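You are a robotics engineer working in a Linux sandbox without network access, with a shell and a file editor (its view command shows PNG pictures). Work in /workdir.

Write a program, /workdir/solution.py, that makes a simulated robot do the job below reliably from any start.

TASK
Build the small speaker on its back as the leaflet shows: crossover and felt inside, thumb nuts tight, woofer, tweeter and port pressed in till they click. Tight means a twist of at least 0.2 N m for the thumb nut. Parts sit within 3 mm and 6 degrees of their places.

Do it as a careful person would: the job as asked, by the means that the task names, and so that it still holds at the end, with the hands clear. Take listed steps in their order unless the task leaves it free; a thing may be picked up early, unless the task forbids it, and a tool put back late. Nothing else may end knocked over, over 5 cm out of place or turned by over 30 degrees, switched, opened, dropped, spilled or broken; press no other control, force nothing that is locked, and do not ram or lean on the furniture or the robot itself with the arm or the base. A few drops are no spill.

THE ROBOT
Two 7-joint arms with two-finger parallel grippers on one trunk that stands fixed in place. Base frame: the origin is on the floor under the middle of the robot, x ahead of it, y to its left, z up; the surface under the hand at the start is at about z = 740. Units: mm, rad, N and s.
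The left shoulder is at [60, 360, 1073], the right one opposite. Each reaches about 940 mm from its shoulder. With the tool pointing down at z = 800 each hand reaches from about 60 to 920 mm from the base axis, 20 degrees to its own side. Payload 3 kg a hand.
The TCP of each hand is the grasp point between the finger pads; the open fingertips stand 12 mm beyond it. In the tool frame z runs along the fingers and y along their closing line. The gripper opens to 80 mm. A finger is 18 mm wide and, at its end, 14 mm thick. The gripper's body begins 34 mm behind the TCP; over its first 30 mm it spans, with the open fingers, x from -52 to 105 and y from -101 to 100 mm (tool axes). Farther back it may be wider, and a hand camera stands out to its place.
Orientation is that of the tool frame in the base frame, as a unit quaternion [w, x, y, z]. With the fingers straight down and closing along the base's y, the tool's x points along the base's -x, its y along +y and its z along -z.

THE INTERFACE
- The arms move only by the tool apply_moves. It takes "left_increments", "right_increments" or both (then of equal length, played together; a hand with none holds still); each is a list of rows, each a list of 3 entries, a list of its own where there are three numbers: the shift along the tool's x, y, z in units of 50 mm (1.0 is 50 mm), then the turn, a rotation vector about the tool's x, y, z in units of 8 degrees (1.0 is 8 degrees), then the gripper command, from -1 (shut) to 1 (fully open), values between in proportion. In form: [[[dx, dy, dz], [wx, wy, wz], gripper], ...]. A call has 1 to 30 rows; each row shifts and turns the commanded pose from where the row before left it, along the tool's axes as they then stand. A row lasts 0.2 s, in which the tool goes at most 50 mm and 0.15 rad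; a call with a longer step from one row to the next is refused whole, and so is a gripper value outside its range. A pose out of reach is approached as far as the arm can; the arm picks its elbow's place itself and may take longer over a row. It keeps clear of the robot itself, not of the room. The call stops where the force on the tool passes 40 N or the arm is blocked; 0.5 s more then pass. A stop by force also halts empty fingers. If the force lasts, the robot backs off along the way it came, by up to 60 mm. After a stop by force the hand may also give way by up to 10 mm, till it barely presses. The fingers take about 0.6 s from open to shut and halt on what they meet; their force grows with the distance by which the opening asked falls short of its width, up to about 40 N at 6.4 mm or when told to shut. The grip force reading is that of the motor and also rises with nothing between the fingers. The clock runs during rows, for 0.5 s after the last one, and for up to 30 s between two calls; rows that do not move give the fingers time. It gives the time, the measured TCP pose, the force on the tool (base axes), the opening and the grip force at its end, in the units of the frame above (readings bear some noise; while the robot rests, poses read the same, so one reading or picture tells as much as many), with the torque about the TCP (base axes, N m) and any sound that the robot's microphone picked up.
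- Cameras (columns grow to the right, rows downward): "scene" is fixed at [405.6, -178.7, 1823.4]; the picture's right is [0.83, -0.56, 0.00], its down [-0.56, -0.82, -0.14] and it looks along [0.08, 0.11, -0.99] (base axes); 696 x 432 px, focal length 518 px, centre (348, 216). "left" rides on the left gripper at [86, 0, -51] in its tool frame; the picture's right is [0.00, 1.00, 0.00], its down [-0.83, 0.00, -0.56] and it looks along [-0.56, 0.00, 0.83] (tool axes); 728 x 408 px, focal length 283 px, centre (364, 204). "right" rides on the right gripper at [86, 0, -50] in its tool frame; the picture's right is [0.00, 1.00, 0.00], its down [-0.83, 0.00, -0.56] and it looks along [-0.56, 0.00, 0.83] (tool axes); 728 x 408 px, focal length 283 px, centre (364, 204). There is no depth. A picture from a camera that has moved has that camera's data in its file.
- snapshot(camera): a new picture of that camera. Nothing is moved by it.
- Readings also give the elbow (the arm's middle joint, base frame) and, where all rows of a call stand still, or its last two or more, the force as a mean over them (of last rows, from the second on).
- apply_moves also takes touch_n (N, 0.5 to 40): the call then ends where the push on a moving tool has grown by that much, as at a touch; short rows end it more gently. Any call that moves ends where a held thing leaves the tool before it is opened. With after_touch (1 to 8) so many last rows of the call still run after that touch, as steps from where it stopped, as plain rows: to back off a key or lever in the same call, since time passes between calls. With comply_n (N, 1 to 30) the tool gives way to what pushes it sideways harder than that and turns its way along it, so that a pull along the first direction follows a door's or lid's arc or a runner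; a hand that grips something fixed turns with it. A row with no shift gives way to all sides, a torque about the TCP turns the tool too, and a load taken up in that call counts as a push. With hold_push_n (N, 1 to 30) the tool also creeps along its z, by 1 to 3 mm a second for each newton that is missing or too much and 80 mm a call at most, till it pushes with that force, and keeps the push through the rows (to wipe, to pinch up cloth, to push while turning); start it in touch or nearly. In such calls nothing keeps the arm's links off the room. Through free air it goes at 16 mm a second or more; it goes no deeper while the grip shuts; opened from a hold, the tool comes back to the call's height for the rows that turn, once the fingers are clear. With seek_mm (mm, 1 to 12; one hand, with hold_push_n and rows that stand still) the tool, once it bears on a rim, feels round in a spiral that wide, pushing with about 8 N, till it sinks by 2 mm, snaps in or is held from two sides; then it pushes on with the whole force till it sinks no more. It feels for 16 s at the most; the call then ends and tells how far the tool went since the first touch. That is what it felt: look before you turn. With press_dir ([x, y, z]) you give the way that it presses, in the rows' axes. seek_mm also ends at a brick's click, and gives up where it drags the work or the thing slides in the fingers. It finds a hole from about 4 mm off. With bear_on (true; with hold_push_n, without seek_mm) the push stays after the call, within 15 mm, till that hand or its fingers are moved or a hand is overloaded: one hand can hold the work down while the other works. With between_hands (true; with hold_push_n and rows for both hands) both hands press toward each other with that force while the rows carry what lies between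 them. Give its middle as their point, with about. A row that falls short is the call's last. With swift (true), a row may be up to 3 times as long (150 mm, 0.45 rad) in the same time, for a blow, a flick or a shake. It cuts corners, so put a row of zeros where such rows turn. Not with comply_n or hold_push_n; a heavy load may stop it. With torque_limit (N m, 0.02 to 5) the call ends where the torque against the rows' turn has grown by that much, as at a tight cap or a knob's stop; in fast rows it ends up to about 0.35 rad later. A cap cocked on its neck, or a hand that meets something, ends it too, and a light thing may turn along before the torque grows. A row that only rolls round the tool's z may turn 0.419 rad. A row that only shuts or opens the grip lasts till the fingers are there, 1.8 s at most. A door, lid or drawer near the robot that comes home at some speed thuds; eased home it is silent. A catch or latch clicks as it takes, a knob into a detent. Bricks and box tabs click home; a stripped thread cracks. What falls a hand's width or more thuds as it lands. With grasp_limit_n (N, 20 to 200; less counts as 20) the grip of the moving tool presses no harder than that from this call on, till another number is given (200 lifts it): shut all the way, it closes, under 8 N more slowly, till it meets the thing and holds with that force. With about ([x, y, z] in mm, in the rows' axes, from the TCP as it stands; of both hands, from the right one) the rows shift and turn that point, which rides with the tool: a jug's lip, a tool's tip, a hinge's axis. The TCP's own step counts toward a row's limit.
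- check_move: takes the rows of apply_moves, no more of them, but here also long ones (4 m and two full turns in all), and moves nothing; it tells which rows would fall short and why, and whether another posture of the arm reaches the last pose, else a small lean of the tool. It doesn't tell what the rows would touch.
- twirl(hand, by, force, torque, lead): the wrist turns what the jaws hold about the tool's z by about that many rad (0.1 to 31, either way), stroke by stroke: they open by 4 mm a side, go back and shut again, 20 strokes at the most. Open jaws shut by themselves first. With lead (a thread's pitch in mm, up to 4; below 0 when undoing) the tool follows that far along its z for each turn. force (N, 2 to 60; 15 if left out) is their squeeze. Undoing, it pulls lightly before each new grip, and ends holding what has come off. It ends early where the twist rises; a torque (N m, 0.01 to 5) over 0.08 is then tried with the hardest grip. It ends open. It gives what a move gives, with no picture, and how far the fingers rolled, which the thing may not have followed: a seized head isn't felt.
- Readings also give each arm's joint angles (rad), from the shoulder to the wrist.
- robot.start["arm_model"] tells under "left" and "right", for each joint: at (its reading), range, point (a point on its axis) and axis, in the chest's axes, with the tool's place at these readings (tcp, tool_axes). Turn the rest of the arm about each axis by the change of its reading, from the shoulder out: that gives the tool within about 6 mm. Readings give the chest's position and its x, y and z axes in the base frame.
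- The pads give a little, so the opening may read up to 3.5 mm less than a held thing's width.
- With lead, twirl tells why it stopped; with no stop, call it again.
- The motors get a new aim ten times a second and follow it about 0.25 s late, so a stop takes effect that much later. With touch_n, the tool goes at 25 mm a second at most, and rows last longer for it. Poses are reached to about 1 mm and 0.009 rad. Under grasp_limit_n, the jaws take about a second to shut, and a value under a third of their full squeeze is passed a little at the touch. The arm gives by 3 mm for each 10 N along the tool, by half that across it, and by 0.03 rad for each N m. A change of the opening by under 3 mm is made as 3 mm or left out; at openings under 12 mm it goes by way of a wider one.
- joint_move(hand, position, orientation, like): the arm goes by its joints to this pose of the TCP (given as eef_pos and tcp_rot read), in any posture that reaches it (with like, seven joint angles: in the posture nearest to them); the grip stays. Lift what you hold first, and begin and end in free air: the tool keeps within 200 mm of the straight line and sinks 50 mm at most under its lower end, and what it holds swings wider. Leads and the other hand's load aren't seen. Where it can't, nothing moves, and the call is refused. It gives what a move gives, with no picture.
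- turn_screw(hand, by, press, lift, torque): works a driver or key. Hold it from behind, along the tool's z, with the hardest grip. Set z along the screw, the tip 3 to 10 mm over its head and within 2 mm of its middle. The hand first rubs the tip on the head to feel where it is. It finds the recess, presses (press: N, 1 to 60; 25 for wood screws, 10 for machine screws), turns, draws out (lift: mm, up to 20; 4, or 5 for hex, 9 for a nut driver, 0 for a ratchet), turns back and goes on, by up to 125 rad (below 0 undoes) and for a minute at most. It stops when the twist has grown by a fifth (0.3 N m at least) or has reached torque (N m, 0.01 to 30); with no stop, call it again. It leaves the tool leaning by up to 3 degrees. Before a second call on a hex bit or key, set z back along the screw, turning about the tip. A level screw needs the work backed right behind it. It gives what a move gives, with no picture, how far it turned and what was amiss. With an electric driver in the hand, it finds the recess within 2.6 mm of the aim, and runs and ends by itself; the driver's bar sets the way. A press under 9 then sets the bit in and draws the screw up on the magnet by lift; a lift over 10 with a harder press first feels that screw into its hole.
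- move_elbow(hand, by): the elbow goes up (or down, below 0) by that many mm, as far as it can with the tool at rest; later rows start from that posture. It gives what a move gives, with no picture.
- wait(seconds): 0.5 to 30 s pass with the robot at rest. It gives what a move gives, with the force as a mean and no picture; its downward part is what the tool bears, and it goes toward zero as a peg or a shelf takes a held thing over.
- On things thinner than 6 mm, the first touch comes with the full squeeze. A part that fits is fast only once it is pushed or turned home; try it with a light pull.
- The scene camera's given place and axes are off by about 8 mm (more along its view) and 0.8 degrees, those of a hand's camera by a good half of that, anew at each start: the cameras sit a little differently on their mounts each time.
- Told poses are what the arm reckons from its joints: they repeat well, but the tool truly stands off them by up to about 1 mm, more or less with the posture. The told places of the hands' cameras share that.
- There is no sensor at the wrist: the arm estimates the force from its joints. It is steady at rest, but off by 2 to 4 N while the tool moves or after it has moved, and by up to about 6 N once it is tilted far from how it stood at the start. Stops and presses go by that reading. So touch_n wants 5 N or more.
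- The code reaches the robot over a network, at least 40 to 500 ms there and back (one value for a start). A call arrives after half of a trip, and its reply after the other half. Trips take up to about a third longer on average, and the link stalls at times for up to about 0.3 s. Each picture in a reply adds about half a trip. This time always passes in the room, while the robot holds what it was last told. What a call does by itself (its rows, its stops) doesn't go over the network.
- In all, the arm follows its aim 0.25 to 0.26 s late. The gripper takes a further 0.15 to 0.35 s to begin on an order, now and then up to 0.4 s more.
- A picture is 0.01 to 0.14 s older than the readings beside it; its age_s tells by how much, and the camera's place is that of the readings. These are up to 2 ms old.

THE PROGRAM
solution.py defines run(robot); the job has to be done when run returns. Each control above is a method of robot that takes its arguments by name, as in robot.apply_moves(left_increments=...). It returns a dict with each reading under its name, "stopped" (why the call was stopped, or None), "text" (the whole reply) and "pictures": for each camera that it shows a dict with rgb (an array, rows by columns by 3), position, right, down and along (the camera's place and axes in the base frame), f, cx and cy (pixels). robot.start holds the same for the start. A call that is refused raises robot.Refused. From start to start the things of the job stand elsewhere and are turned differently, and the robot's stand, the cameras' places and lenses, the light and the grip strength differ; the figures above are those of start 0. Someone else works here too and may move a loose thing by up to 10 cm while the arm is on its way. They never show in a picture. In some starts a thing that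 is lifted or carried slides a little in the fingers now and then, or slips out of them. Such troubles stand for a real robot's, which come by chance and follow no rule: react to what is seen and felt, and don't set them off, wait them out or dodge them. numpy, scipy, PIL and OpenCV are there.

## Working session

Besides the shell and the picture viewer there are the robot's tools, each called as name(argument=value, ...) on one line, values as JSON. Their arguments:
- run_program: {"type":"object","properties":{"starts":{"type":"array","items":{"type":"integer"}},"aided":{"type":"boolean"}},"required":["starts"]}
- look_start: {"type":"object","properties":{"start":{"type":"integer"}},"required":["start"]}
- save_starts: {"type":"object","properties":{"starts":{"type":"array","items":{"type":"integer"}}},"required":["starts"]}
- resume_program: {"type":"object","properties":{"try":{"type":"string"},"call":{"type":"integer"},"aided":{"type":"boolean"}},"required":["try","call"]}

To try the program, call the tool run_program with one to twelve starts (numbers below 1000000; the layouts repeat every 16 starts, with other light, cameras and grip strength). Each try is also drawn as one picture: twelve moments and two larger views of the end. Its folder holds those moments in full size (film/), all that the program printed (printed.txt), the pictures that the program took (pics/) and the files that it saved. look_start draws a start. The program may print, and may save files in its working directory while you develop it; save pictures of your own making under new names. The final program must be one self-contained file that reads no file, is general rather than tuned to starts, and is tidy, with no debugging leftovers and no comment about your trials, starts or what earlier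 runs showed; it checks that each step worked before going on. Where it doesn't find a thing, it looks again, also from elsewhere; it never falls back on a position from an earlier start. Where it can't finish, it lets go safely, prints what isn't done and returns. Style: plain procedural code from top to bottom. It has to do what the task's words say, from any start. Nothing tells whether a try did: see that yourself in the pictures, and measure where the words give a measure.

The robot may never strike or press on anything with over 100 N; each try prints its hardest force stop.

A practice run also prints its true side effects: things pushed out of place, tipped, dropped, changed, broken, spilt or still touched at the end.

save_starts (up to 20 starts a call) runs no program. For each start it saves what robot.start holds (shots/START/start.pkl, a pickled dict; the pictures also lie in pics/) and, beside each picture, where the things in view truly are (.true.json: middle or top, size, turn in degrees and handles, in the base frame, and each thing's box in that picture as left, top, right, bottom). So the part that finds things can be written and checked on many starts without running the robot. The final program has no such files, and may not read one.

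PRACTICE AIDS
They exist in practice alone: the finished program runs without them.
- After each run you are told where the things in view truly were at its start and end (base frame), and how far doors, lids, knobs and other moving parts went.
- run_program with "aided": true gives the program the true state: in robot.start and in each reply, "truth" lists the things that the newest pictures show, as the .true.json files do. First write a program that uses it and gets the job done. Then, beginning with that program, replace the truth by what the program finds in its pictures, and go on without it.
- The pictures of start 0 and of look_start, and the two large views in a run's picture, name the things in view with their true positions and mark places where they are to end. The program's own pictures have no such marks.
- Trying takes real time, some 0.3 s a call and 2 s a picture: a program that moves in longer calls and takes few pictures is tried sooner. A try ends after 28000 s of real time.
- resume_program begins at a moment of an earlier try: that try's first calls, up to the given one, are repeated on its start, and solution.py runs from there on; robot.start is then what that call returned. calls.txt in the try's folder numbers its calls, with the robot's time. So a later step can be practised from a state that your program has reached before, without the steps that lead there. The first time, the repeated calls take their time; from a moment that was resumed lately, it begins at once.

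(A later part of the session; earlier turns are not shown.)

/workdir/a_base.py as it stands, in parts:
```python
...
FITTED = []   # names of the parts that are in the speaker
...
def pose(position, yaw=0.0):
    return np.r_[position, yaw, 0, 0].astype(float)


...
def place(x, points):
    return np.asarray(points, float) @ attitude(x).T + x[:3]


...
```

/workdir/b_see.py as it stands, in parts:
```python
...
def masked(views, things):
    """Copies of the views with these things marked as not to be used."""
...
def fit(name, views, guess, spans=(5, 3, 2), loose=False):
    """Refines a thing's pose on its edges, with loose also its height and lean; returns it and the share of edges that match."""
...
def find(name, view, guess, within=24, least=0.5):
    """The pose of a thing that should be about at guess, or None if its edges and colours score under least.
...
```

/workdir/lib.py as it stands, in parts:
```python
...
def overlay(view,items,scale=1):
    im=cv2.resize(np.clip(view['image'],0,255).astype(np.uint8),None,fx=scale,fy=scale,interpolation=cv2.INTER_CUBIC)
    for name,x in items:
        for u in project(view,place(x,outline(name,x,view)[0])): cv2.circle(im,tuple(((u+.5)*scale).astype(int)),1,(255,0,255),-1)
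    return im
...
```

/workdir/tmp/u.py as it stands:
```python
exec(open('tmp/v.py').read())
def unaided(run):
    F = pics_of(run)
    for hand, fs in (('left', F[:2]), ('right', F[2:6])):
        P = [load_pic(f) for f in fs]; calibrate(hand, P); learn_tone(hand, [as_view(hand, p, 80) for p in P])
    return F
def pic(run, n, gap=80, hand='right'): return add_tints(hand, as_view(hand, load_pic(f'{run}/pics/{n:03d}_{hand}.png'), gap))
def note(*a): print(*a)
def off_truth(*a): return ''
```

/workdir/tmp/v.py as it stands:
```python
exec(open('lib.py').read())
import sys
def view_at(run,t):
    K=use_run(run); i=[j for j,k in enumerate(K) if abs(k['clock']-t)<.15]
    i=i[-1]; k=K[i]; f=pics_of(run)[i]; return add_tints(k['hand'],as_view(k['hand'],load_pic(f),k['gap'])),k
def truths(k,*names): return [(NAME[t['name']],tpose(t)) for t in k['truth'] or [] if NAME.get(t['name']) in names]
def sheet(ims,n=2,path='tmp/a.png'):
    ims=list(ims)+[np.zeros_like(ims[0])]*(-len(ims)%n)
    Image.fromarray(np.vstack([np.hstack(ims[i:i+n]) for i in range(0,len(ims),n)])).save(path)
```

```bash
cd /workdir && cat > tmp/g2.py <<'EOF'
exec(open('tmp/u.py').read())
R = 'runs/054_start339'; unaided(R)
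FITTED[:] = ['crossover', 'felt', 'baffle', 'nut']
v = pic(R, 337, 23)
hand = np.r_[v['tcp'], 0, 0, 0]
nut = fit('nut', [v], pose(v['tcp'] - [0, 0, 14.5]))[0]; print(nut)
v = masked([v], [dict(name='nut', x=nut)])[0]
bad = find('baffle', v, pose([685.8, -149.1, 818], 72.1))
ims = [overlay(v, [('baffle', bad), ('stud', pose(place(bad, (-47, -83, 9))))], 2)]
for g in ([687.8, -146.85, 818, 73.8], [685.8, -149.1, 818, 72.1], [687.9, -145.2, 818, 74.3], [689.8, -148, 818, 73]):
    x = pose(g[:3], g[3]); s = pose(place(x, (-47, -83, 9))); print(s, fit('stud', [v], s), fit('baffle', [v], x))
v2 = pic(R, 347, 36); x = find('baffle', v2, bad)
ims.append(overlay(v2, [('baffle', x), ('stud', pose(place(x, (-47, -83, 9))))], 2))
sheet(ims, 1)
EOF
python tmp/g2.py
```

```text
[ 749.44 -220.44  851.35    0.      0.      0.  ]
find baffle [ 691.77 -151.51  818.     72.62] from guess [ 5.97 -2.41  0.    0.52] score 0.58 match 0.67 err 
[ 754.39 -215.14  827.      0.      0.      0.  ] (array([ 752.74, -214.6 ,  827.  ,    0.  ,    0.  ,    0.  ]), np.float64(0.4)) (array([ 691.3 , -148.27,  818.  ,   75.88,    0.  ,    0.  ]), np.float64(0.37362637362637363))
[ 750.34 -219.34  827.      0.      0.      0.  ] (array([ 752.77, -215.81,  827.  ,    0.  ,    0.  ,    0.  ]), np.float64(0.3902439024390244)) (array([ 687.98, -150.29,  818.  ,   72.61,    0.  ,    0.  ]), np.float64(0.4065934065934066))
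[ 755.09 -212.91  827.      0.      0.      0.  ] (array([ 756.69, -211.14,  827.  ,    0.  ,    0.  ,    0.  ]), np.float64(0.2)) (array([ 689.79, -143.83,  818.  ,   72.88,    0.  ,    0.  ]), np.float64(0.42528735632183906))
[ 755.43 -217.21  827.      0.      0.      0.  ] (array([ 757.04, -213.45,  827.  ,    0.  ,    0.  ,    0.  ]), np.float64(0.225)) (array([ 691.78, -151.52,  818.  ,   72.62,    0.  ,    0.  ]), np.float64(0.6666666666666666))
find baffle [ 691.03 -146.11  818.     74.51] from guess [-0.74  5.4   0.    1.9 ] score 0.60 match 0.53 err 
```

View /workdir/tmp/a.png

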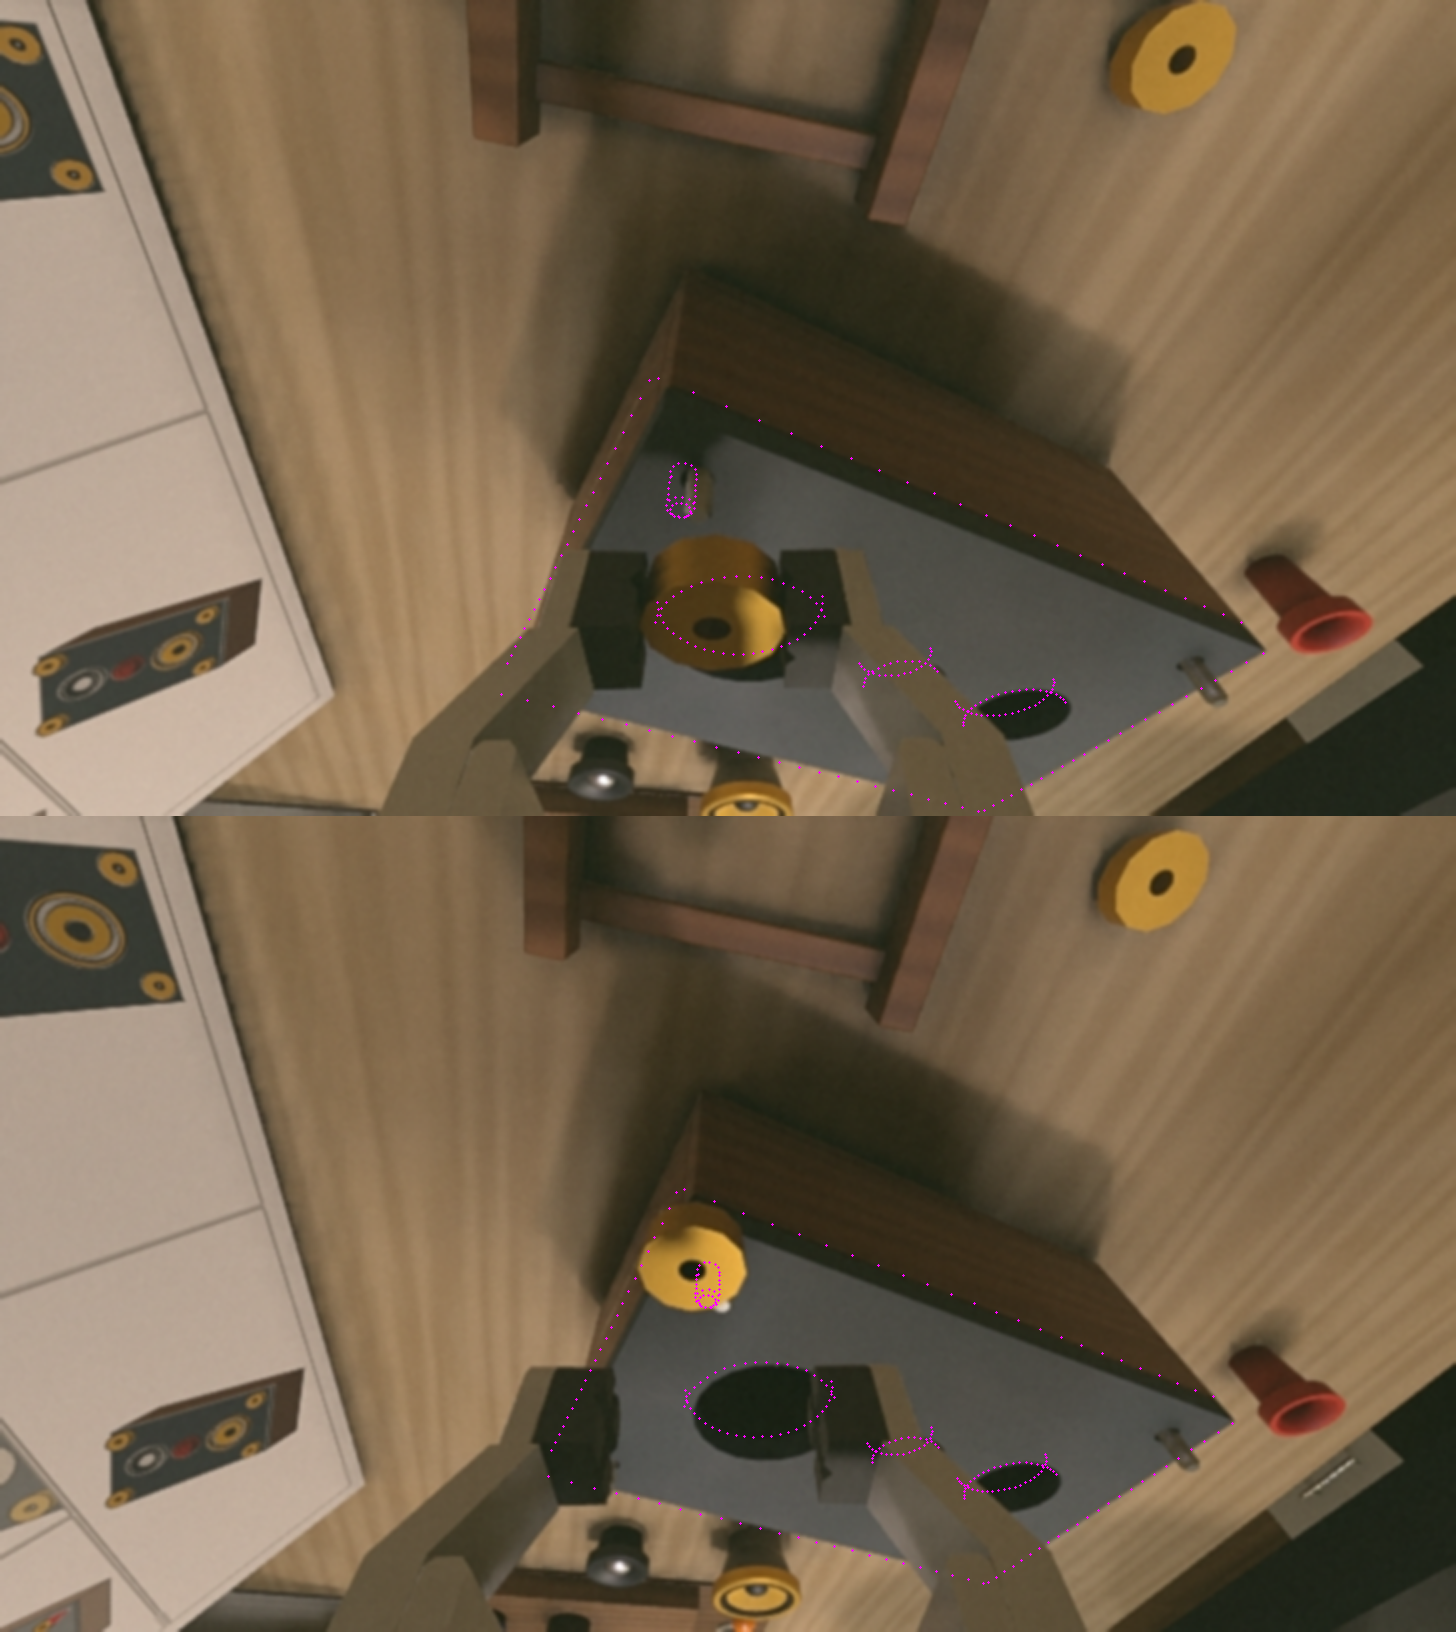

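```bash
cd /workdir && ls && wc -l a_base.py b_see.py c_plan.py d_work.py z_dev.py solution.py && cmp solution.py tmp/final_054.py && echo same
```

```text
__pycache__
a_base.py
aid.py
b_see.py
ba.py
build.sh
c_plan.py
d_work.py
data.py
det.py
e1.py
e10.py
e11.py
e2.py
e3.py
e4.py
e5.py
e6.py
e7.py
e8.py
e9.py
head.py
lib.py
old
per.py
pics
plan.py
runs
shots
show.py
solution.py
start0
tmp
tools.py
vis.py
z_dev.py
   394 a_base.py
   363 b_see.py
   257 c_plan.py
   598 d_work.py
    60 z_dev.py
  1575 solution.py
  3247 total
same
```

```bash
cd /workdir && cat d_work.py | head -520
```

```text
# ---------------------------------------------------------------- looking over the table

def search_table(name, views, foot):
    """Only parts of a bright colour are sought at the table's very edge, beyond which the dark robot shows."""
    step = {'cabinet': 4, 'baffle': 4, 'crossover': 3, 'felt': 3}.get(name, 2)
    near = 260 if name in ('nut', 'port', 'woofer') else 320
    return search(name, views, (near, 1000, STATE['wall'] - 10, 300), foot, np.arange(0, PERIOD.get(name, 1), 6), step)


def take_stock(views):
    """Finds all things anew, the large ones first; returns the names of the parts that it didn't find."""
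    found, missing = [], []
    for name, area in (('leaflet', (700, 1080, -380, 130)), ('leaflet', (700, 1080, 280, 680)), ('rack', (480, 920, 80, 480))):
        x, score = search(name, masked(views, found), area, TABLE, np.arange(-102, -77, 3), 4)
        if score > 0.4:
            found.append(dict(name=name, x=search(name, masked(views, found), around(x, 6), TABLE, x[3] + np.arange(-2, 3), 1.5)[0]))
    closed = 'baffle' in FITTED
    x, score = search_table('baffle' if closed else 'cabinet', masked(views, found), TABLE + 78 * closed)
    note('stock cabinet', x, score)  #dev
    if THINGS:
        last = speaker()['x']
        x[3] = last[3] + wrap(x[3] - last[3], 180)
        if score < 0.4 or apart(x, last) < 8 and abs(x[3] - last[3]) < 5:
            x = last
    elif score < 0.4:
        return ['cabinet']
    found.append(dict(name='speaker' if closed else 'cabinet', x=at_height(x, TABLE)))
    for name, count in {'baffle': 1, 'woofer': 1, 'crossover': 1, 'felt': 1, 'port': 1, 'tweeter': 1, 'nut': 4}.items():
        for _ in range(count - FITTED.count(name)):
            x, score = search_table(name, masked(views, found), TABLE + 22 * (name == 'baffle'))
            note('stock', name, x, '%.2f' % score, off_truth(name, x))  #dev
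            if score > 0.42:
                known = not THINGS or any(apart(t['x'], x) < 10 and not t['doubt'] for t in named(name))
                found.append(dict(name=name, x=x, doubt=not known))
            else:
                missing.append(name)
    THINGS[:] = found + named('rest')
    return missing


def lookalikes():
    """The things that a fallen part could be mistaken for."""
    nuts = [dict(name='nut', x=on_speaker((*stud, 87))) for stud in TURNED]
    drivers = [dict(name=name, x=on_speaker(SEATS[name])) for name in HOLES if name in FITTED]
    return small_parts() + named('leaflet', 'rack') + nuts + drivers


def seek_fallen(name, views, lost):
    """Looks for a part in the cabinet and on top of things as well. One that doesn't show from afar,
    like the dark tweeter on the baffle, is to be examined under the place where it left the hand."""
    views = masked(views, lookalikes() + named('baffle', 'speaker') * (name == 'tweeter'))
    kinds = [kind for kind in LOOKS if kind.endswith(name)]
    x, score = max((search_table(kind, views, TABLE + foot) for kind in kinds for foot in (0, 12, 31, 60, 87)), key=lambda result: result[1])
    note('fallen', name, x, '%.2f' % score, off_truth(name, x))  #dev
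    x = x if score > 0.28 or name not in lost else pose([*lost[name][:2], TABLE])
    if score > 0.15 or name in lost:
        on_top = 'baffle' in FITTED and gap_to(speaker(), x) < 0
        THINGS.append(dict(name=name, x=at_height(x, TABLE + 78) if on_top else x, doubt=True))


def survey():
    """Looks over the whole table, and from further places while something is missing."""
    tours = [{'left': [(400, 130, 0, 0), (720, 130, 0, 0)],
              'right': [(470, -330, 0, -20), (450, -60, 0, -20), (720, -60, 0, 0), (720, -320, 0, 0)]},
             {'left': [(330, 150, 0, 0), (620, 90, -90, 0)],
              'right': [(420, -200, 0, -28), (560, -240, 90, 0), (760, -200, 80, 0), (700, -330, -90, 0)]}]
    views, lost = [], {t['name']: t['x'] for t in small_parts() if t['doubt']}
    for tour in tours:
        for hand, stops in tour.items():
            park(other(hand))
            rise(hand)
            GAP[hand] = 80
            move(hand, within_reach(hand, at_height(AT[hand], 1040)))
            pictures = []
            for x, y, yaw, lean in stops:
                travel(hand, np.array([x, y, 1040, yaw, lean, 0.0]))
                pictures.append(snap(hand))
            if hand not in MOUNT:
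                calibrate(hand, pictures)
                learn_tone(hand, [as_view(hand, p, 80) for p in pictures])
            views += [add_tints(hand, as_view(hand, p, 80)) for p in pictures]
        STATE['wall'] = find_wall(views)
        note('wall', STATE['wall'])  #dev
        missing = take_stock(views)
        if not missing:
            break
    need('cabinet' not in missing, 'the cabinet was not found')
    for name in missing:
        seek_fallen(name, views, lost)


def locate_speaker(view):
    closed = 'baffle' in FITTED
    x = find('baffle' if closed else 'cabinet', view, at_height(speaker()['x'], TABLE + 78 * closed))
    need(x is not None, 'the cabinet is not where it was')
    speaker()['x'] = at_height(x, TABLE)


def view_speaker():
    """Measures where the speaker stands, from high enough to see all of it; returns that view."""
    x = speaker()['x']
    q = handiest('right', [pose(x[:3] + [0, 0, 220], x[3] + half) for half in range(-630, 631, 180)])
    GAP['right'] = 80
    hover('right', within_reach('right', carried(pose([-25, 0, 0]), pose([0, 0, 0]), q)))
    view = look('right')
    locate_speaker(view)
    return view


def examine(thing):
    """Measures a part that may lie anyhow, from three sides, which differ from try to try and face a wall that is near."""
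    name, x = thing['name'], thing['x']
    sides = np.array([-50, 0, 50]) + (0, 15, -15)[STATE['try'] % 3] - 45 * ramp(x[1], -400, -500)

    def stops(hand):
        return np.array([pose(at_height(x, max(905, x[2] + 110))[:3] - turn([0, 0, yaw]) @ [40, 0, 0], yaw) for yaw in bearing(hand, x) + sides])

    hand = min(('right', 'left'), key=lambda side: strain(side, stops(side)).max() + 10 * (side == 'left'))
    GAP[hand] = 80
    views = []
    for q in stops(hand):
        hover(hand, within_reach(hand, q))
        views.append(look(hand))
    beside = [t for t in named('cabinet', 'speaker', 'baffle') if gap_to(t, x) > 0]
    views = masked(views, without(thing, lookalikes() + beside))
    x = crossover_pose(views, x) if name == 'crossover' else flat_pose(name, views, x) if name in PERIOD else round_pose(name, views, x)
    note('  raw', name, x)  #dev
    need(x is not None, f'the {name} could not be made out')
    for foot in (TABLE, TABLE + 22) if name == 'baffle' else (TABLE,):
        if tilt(x) < 4 and abs(x[2] - foot) < 7:
            x = fit(name, views, pose([*x[:2], foot], x[3]))[0]
    note('EXAMINE', name, x, off_truth(name, x))  #dev
    thing['x'] = x


# ---------------------------------------------------------------- picking up and putting down

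def handiest(hand, poses):
    """Of some poses, the one that strains the arm least."""
    poses = np.array(poses)
    return poses[strain(hand, poses).argmin()]


def holding():
    held = STATE['held']
    return bool(held) and reading(held['hand'], 'grip_width') > 8 and reading(held['hand'], 'finger_force') > 5


def hover(hand, q):
    """Brings the hand over a pose, high enough to pass everything on the way.
    If the elbow would swing into the wall on the way down, the arm starts afresh from its parking place."""
    park(other(hand))
    rise(hand)
    way = way_round(hand, AT[hand], q) if holding() and STATE['held']['thing']['name'] != 'baffle' else [q]
    poses = np.vstack([np.linspace(a, b, 15) for a, b in zip([AT[hand], *way], way)])
    field = distance_field(big_things(), np.array([650, -100]), 480)
    for z in np.arange(900 + 1.5 * tilt(poses).max(), 1100, 20):
        poses[:, 2] = z
        if clearance(field, hand, poses, 80).min() > 15:
            break
    travel(hand, at_height(AT[hand], max(z, AT[hand][2])), *[at_height(stop, max(z, q[2])) for stop in way])
    if wall_room(q) < 60 and reading(hand, 'joint angles')[0] < shoulder_aim(hand, q) - 0.2:
        note('   AFRESH', reading(hand, 'joint angles'))  #dev
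        park(hand)
        travel(hand, at_height(q, max(z, q[2])))
    note('hover', hand, q, len(way), 'err', measured(hand) - AT[hand], 'elbow', reading(hand, 'elbow'))  #dev


def pick(thing, hand, q):
    """Corrects the grasp q by a close look, unless the part has just been examined, and shuts the fingers on it."""
    name, examined = thing['name'], thing['doubt']
    GAP[hand] = opening(thing)
    hover(hand, q)
    thing['doubt'] = True
    if not examined:
        descend(hand, q[2] + (75 if name == 'baffle' else 30))
        x = find(name, look(hand), thing['x'])
        x = thing['x'] if x is None and STATE['try'] > 2 else x
        need(x is not None and apart(x, thing['x']) < 12, f'the {name} is not where it was')
        q, thing['x'] = carried(q, thing['x'], x), x
        move(hand, at_height(q, AT[hand][2]))
    descend(hand, q[2] - 5 * in_cabinet(thing['x']), slack=3 + tilt(q) / 8 + 5 * examined)
    STATE['held'] = dict(thing=thing, hand=hand, grasp=at_height(q, measured(hand)[2]))
    width = grip(hand, 0)
    note('picked', name, hand, q, 'err', measured(hand) - q, 'width', width, reading(hand, 'force'))  #dev
    need(width > (12 if examined else GRIPS[name][3] - 4), f'the fingers missed the {name}')


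def let_go(hand, gap):
    STATE['held'] = None
    grip(hand, gap)
    rise(hand)


def put_down(keep_free=()):
    """Sets the part in hand on a free spot of the table, or the baffle back on its rest."""
    thing, hand, grasp = (STATE['held'][key] for key in ('thing', 'hand', 'grasp'))
    rise(hand)
    if thing['name'] == 'baffle':
        q = baffle_grasp(at_height(named('rest')[0]['x'], TABLE + 22), grasp[3] - thing['x'][3])
    else:
        q = free_spot(thing, hand, grasp, without(thing, THINGS) + list(keep_free))
    hover(hand, q)
    lower(hand, q[2] + 8)
    lower(hand, q[2] - 3 * (tilt(thing['x']) > 0), slack=12, touch=6)
    note('put down', thing['name'], q, 'z', AT[hand][2], reading(hand, 'force'))  #dev
    need(holding(), f"the {thing['name']} slipped out")
    gap = opening(thing)
    thing['x'] = at_height(pose(carried(thing['x'], grasp, q)[:3], thing['x'][3] + q[3] - grasp[3]), TABLE + 22 * (thing['name'] == 'baffle'))
    let_go(hand, gap)


def shift(thing, grasp, keep_free):
    doubt = thing['doubt']
    pick(thing, *grasp[1:3])
    put_down(keep_free)
    thing['doubt'] = doubt


def relocate(thing, keep_free=()):
    """Moves a part to where the right hand can take it upright, after any small part that hinders that.
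    A toppled part with no room for the hand to turn it is only brought into the clear."""
    thing['cramped'], x = False, thing['x']
    if tilt(x) > 170:
        ways_over = [np.r_[x[:4], turn([0, 0, angle])[:2, :2] @ x[4:]] for angle in range(0, 360, 90)]
        thing['x'] = max(ways_over, key=lambda way: any_grasp(dict(thing, x=way), without(thing, THINGS))[0])
    grasp = any_grasp(thing, THINGS)
    toppled = by_board(thing) or thing['name'] in PROFILES and tilt(thing['x']) > 20
    if toppled and grasp[0] < (1 if grasp[3] < 6 else -12):
        thing['cramped'] = True
        plain = any_grasp(thing, THINGS)
        thing['cramped'] = plain[0] > grasp[0] + 2
        grasp = plain if thing['cramped'] else grasp
    if grasp[3] < 6:
        freer = any_grasp(thing, big_things())
        for part in without(thing, small_parts()):
            room = clearance(distance_field([part], thing['x'], 240), freer[1], freer[2][None], opening(thing))[0]
            if freer[3] > grasp[3] + 2 and room < 6:
                shift(part, any_grasp(part, THINGS), keep_free)
        grasp = any_grasp(thing, THINGS)
    note('relocate', thing['name'], thing['x'], 'CRAMPED' * int(thing['cramped']), '%.1f %s %s %.1f' % grasp)  #dev
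    need(grasp[0] > -45, f"no hand can get at the {thing['name']}")
    shift(thing, grasp, keep_free)


def place_cabinet():
    """Pulls the cabinet nearer by its end wall, where it is out of reach or shuts a part in."""
    goal, in_way = cabinet_goal()
    note('cabinet goal', goal - speaker()['x'], [t['name'] for t in in_way])  #dev
    if apart(goal, speaker()['x']) < 1:
        return
    for thing in in_way:
        relocate(thing, sweep(speaker(), goal))
    view_speaker()
    x = speaker()['x']
    wall = min(place(x, [(0, 94, 74), (0, -94, 74)]), key=lambda point: point[0])
    q = handiest('right', [pose(wall, x[3] + half) for half in range(-540, 541, 180)])
    GAP['right'] = 40
    hover('right', q)
    descend('right', q[2])
    need(4 < grip('right', 0) < 14, "the fingers missed the cabinet's wall")
    move('right', q + pose([*(goal - x)[:2], 0]), step=8)
    speaker()['x'] = pose(goal[:3], x[3])
    let_go('right', 40)
    view_speaker()


def baffle_grasp(x, yaw):
    """The fingers go into the woofer's and the tweeter's hole."""
    q = carried(pose((0, 11.4, GRIPS['baffle'][0]), yaw), pose([0, 0, 0]), x)
    return np.r_[q[:2], max(q[2], TABLE + 13.5), wrap(q[3]), q[4:]]


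def look_in_hand():
    """Measures the part in the right hand; returns the view with that part masked out."""
    held = STATE['held']
    thing, view = held['thing'], look('right')
    hand = np.r_[view['tcp'], AT['right'][3:]]
    guess = carried(thing['x'], held['grasp'], hand)
    x, match = fit(thing['name'], [view], guess)
    sunk = max(fit(thing['name'], [view], guess - pose([0, 0, depth]))[1] for depth in (4, 7, 11))
    note('in hand', thing['name'], x, 'moved', x - guess, 'match %.2f sunk %.2f' % (match, sunk), 'err', off_truth(thing['name'], x))  #dev
    need(holding() and match > max(0.2, sunk - 0.12), f"the {thing['name']} sits badly in the fingers")
    need('seen' not in held or apart(x, guess) < 3 and abs(x[3] - guess[3]) < 3, f"the {thing['name']} slid in the fingers")
    held.update(grasp=carried(hand, x, thing['x']), seen=True)
    return masked([view], [dict(thing, x=x)])[0]


def fetch(name):
    """Takes a part with the right hand, in the grasp from which it is fitted."""
    need(named(name), f'the {name} was not found')
    thing = max(named(name), key=lambda t: fitting_grasp(t, THINGS)[0])
    if name == 'baffle':
        if not named('rest'):
            THINGS.append(dict(name='rest', x=pose([*thing['x'][:2], TABLE], thing['x'][3])))
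        options = np.array([[baffle_grasp(x, half) for x in (thing['x'], on_speaker(SEATS[name]))] for half in (0, 180)])
        q = min(options, key=lambda both: strain('right', both).sum())[0]
    else:
        if fitting_grasp(thing, THINGS)[0] < 4:
            relocate(thing)
        q = fitting_grasp(thing, THINGS)[2]
    pick(thing, 'right', q)
    look_in_hand()


# ---------------------------------------------------------------- fitting the parts

def stroke_ends(point):
    """The yaws between which the right hand can roll over a point, whole eighths of a turn apart like the nut's flats."""
    high = min(100, 240 + point[1] / 2)
    return high, high - 45 * min(4, (high - bearing('right', point) + 105) // 45)


def over_seat(seat):
    """The right hand's pose that puts the part in hand on a seat."""
    thing, grasp = STATE['held']['thing'], STATE['held']['grasp']
    x, twist = on_speaker(seat), grasp[3] - thing['x'][3]
    if thing['name'] == 'nut':
        yaws = [stroke_ends(x)[0] - twist]
    elif thing['name'] in PERIOD:
        yaws = x[3] + np.arange(-1440, 1441, PERIOD[thing['name']])
    else:
        yaws = x[3] - twist + np.arange(-630, 631, 180)
    return handiest('right', [carried(grasp, thing['x'], pose(x[:3], yaw)) for yaw in yaws])


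def bring(name, seat):
    """Fetches a part and holds it just over the speaker, above its seat; returns the hand's height for the seat."""
    fetch(name)
    q = over_seat(seat)
    need(strain('right', q) < 60, 'the speaker is out of reach')
    hover('right', q)
    descend('right', q[2] + 112 - seat[2])
    view = look_in_hand()
    locate_speaker(view)
    if name == 'nut':
        expected = on_speaker((*seat[:2], 87))
        stud, match = fit('stud', [view], expected)
        note('stud', stud - expected, '%.2f' % match)  #dev
        if match > 0.35:
            speaker()['x'] = carried(speaker()['x'], expected, stud)
    q = over_seat(seat)
    move('right', at_height(q, AT['right'][2]))
    return q[2]


def set_in(z, slack):
    """Lowers the part in hand to height z, feeling for the way in if it lands on a rim."""
    down = lower('right', z - 4, slack + 4, touch=6)
    note('set in', z, measured('right')[2] - z, reading('right', 'force'))  #dev
    if not down and holding():
        stay('right', 3, hold_push_n=8, seek_mm=4)
        AT['right'] = measured('right')
        note('  seek', AT['right'], AT['right'][2] - z, STATE['reply']['stopped'])  #dev
    need(holding() and measured('right')[2] < z + slack, 'the part did not go into its place')


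def count_as_fitted(thing):
    FITTED.append(thing['name'])
    THINGS[:] = without(thing, THINGS)
    if thing['name'] == 'baffle':
        speaker()['name'] = 'speaker'


def is_at(name, x, within):
    seat = on_speaker(SEATS[name])
    return apart(x, seat) < within and abs(x[2] - seat[2]) < 3 and tilt(x) < 5 and abs(wrap(x[3] - seat[3], PERIOD[name])) < 5


def confirm(name):
    """Looks whether the crossover or the felt, which was felt to be down, is still in its place."""
    view = view_speaker()
    x = find(name, view, on_speaker(SEATS[name]), least=0.8)
    note('CONFIRM', name, None if x is None else x - on_speaker(SEATS[name]), off_truth(name, on_speaker(SEATS[name])))  #dev
    need(x is not None and is_at(name, x, within=5), f'the {name} is not in its place')
    count_as_fitted(named(name)[0])


def fit_crossover():
    if 'crossover' not in FITTED:
        set_in(bring('crossover', SEATS['crossover']), slack=3.5)
        let_go('right', 40)
        confirm('crossover')


def felt_is_down():
    """Feels for the felt's top with the fingertips: on the ribs round its pocket it stands higher."""
    return lower('right', TABLE + 46, slack=6, touch=5) and measured('right')[2] > TABLE + 48


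def fit_felt():
    """The fingers can only open while their thick part is over the rim, so the felt sinks the last bit by itself."""
    if 'felt' not in FITTED:
        bring('felt', SEATS['felt'])
        descend('right', TABLE + 62)
        grip('right', 59)
        need(grip('right', 24) < 30, 'the felt clings to the fingers')
        need(felt_is_down(), 'the felt is not down in its pocket')
        note('felt top', measured('right'))  #dev
        let_go('right', 24)
        confirm('felt')


def fit_baffle():
    """The baffle only sinks to the cabinet's rim when all four studs have come through it."""
    if 'baffle' not in FITTED:
        set_in(bring('baffle', SEATS['baffle']), slack=2.5)
        count_as_fitted(STATE['held']['thing'])
        let_go('right', 78)
        view_speaker()


def tighten(stud, low):
    """Turns on in small steps, at most to the yaw low. The nut is tight when its flats force the fingers apart
    or the whole speaker turns along for more than one step: either takes about twice the twist that is asked for."""
    grip('right', 0)
    view, widths, swivels = look('right'), [], []
    while AT['right'][3] > low + 4:
        need(not roll('right', AT['right'][3] - 5, 5), 'the hand could not roll')
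        TURNED[stud] += 5
        before, view = view, look('right')
        widths.append(reading('right', 'grip_width'))
        swivels.append(swivel(before, view, speaker()['x'], stud))
        note('  tighten', TURNED[stud], 'T %.2f swivel %.1f' % (reading('right', 'wrist_torque')[2], swivels[-1]), 'w', widths[-1], nut_truth())  #dev
        if widths[-1] - min(widths) > 0.65 or np.minimum(swivels[-3:], 3).sum() >= 4.5:
            pivot = on_speaker((*stud, 0))
            speaker()['x'] = carried(speaker()['x'], pivot, pivot - [0, 0, 0, sum(swivels[-3:]), 0, 0])
            return True
    return False


def screw_down(stud):
    """Runs a nut down its six turns of thread stroke by stroke, and tightens it."""
    high, low = stroke_ends(on_speaker((*stud, 0)))
    GAP['right'] = 36
    hover('right', pose(on_speaker((*stud, 150))[:3], high))
    descend('right', TABLE + 145)
    view = look('right')
    locate_speaker(view)
    nut = find('nut', view, on_speaker((*stud, 93 - min(TURNED[stud] / 360, 6))), within=6, least=0.7)
    if nut is None and not TURNED[stud]:
        del TURNED[stud]
        FITTED.remove('nut')
    need(nut is not None, 'the nut is not on its stud')
    centre = pose([*nut[:2], TABLE + 88 + GRIPS['nut'][0]], high)
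    move('right', at_height(centre, AT['right'][2]))
    descend('right', centre[2])
    note('screw', centre, high, low, nut_truth())  #dev
    limit = max(TURNED[stud], THREAD) + 540
    while True:
        need(grip('right', 19) > GRIPS['nut'][3] - 3, 'the fingers missed the nut')
        if TURNED[stud] < THREAD - 1:
            stopped = roll('right', max(low, high - THREAD + TURNED[stud]), 24)
            TURNED[stud] += high - AT['right'][3]
            need(not stopped, f'the hand could not roll: {stopped}')
        note('stroke', int(TURNED[stud]), reading('right', 'wrist_torque'), reading('right', 'force'), reading('right', 'grip_width'), nut_truth())  #dev
        if TURNED[stud] >= THREAD - 1 and AT['right'][3] > low + 20 and tighten(stud, low):
            return let_go('right', 36)
        grip('right', 36)
        need(not roll('right', high, 24), 'the hand could not roll back')
        need(TURNED[stud] < limit, 'the nut does not seat')


def fit_nut(stud):
    if stud not in TURNED:
        set_in(bring('nut', (*stud, 93)), slack=3)
        count_as_fitted(STATE['held']['thing'])
        TURNED[stud] = 0
        let_go('right', 36)
    screw_down(stud)


def fit_driver(name):
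    """Sets the port, woofer or tweeter in its hole and pushes harder and harder until it clicks."""
    z = bring(name, SEATS[name])
    STATE['clicked'] = False
    set_in(z, slack=8)
    for push in (22, 30, 30):
        if not STATE['clicked']:
            stay('right', 8, hold_push_n=push)
            AT['right'] = measured('right')
            note('press', push, AT['right'], reading('right', 'force'), extra())  #dev
    need(STATE['clicked'], f'the {name} did not click')
    count_as_fitted(STATE['held']['thing'])
    let_go('right', GRIPS[name][2])


# ---------------------------------------------------------------- after a trouble

def free_hands():
    """Sets down whatever is held, opens the fingers and takes both hands up."""
    held = STATE['held']
    if held:
        stay(held['hand'], 3)
        if holding():
            put_down()
        else:
            held['thing']['x'] = pose([*AT[held['hand']][:2], TABLE])
    STATE['held'] = None
    for hand in SHOULDER:
        if AT[hand][2] < 880 and GAP[hand] < reading(hand, 'grip_width') > 4:
            grip(hand, min(80, reading(hand, 'grip_width') + 12))
        rise(hand)


def drag_felt(x):
    """Drags the felt, which can't be gripped inside the cabinet, toward its pocket; returns whether it sank in."""
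    seat = on_speaker(SEATS['felt'])
    twist = np.clip(wrap(seat[3] - x[3], 180), -30, 30)
    q = handiest('right', [pose(place(x, (0, 0, 26)) + [0, 0, 12], seat[3] + half - twist / 2) for half in range(-630, 631, 180)])
    GAP['right'] = 14
    hover('right', q)
    descend('right', q[2] + 8)
    lower('right', q[2] - 5, slack=10, touch=5)
    pull = (seat - x)[:2] + 7 * unit((seat - x)[:2])
    go('right', AT['right'] + pose([*pull, 0], twist), step=2, hold_push_n=5)
    AT['right'] = measured('right')
    move('right', AT['right'] + pose([0, 0, 6]))
    down = felt_is_down()
    rise('right')
```

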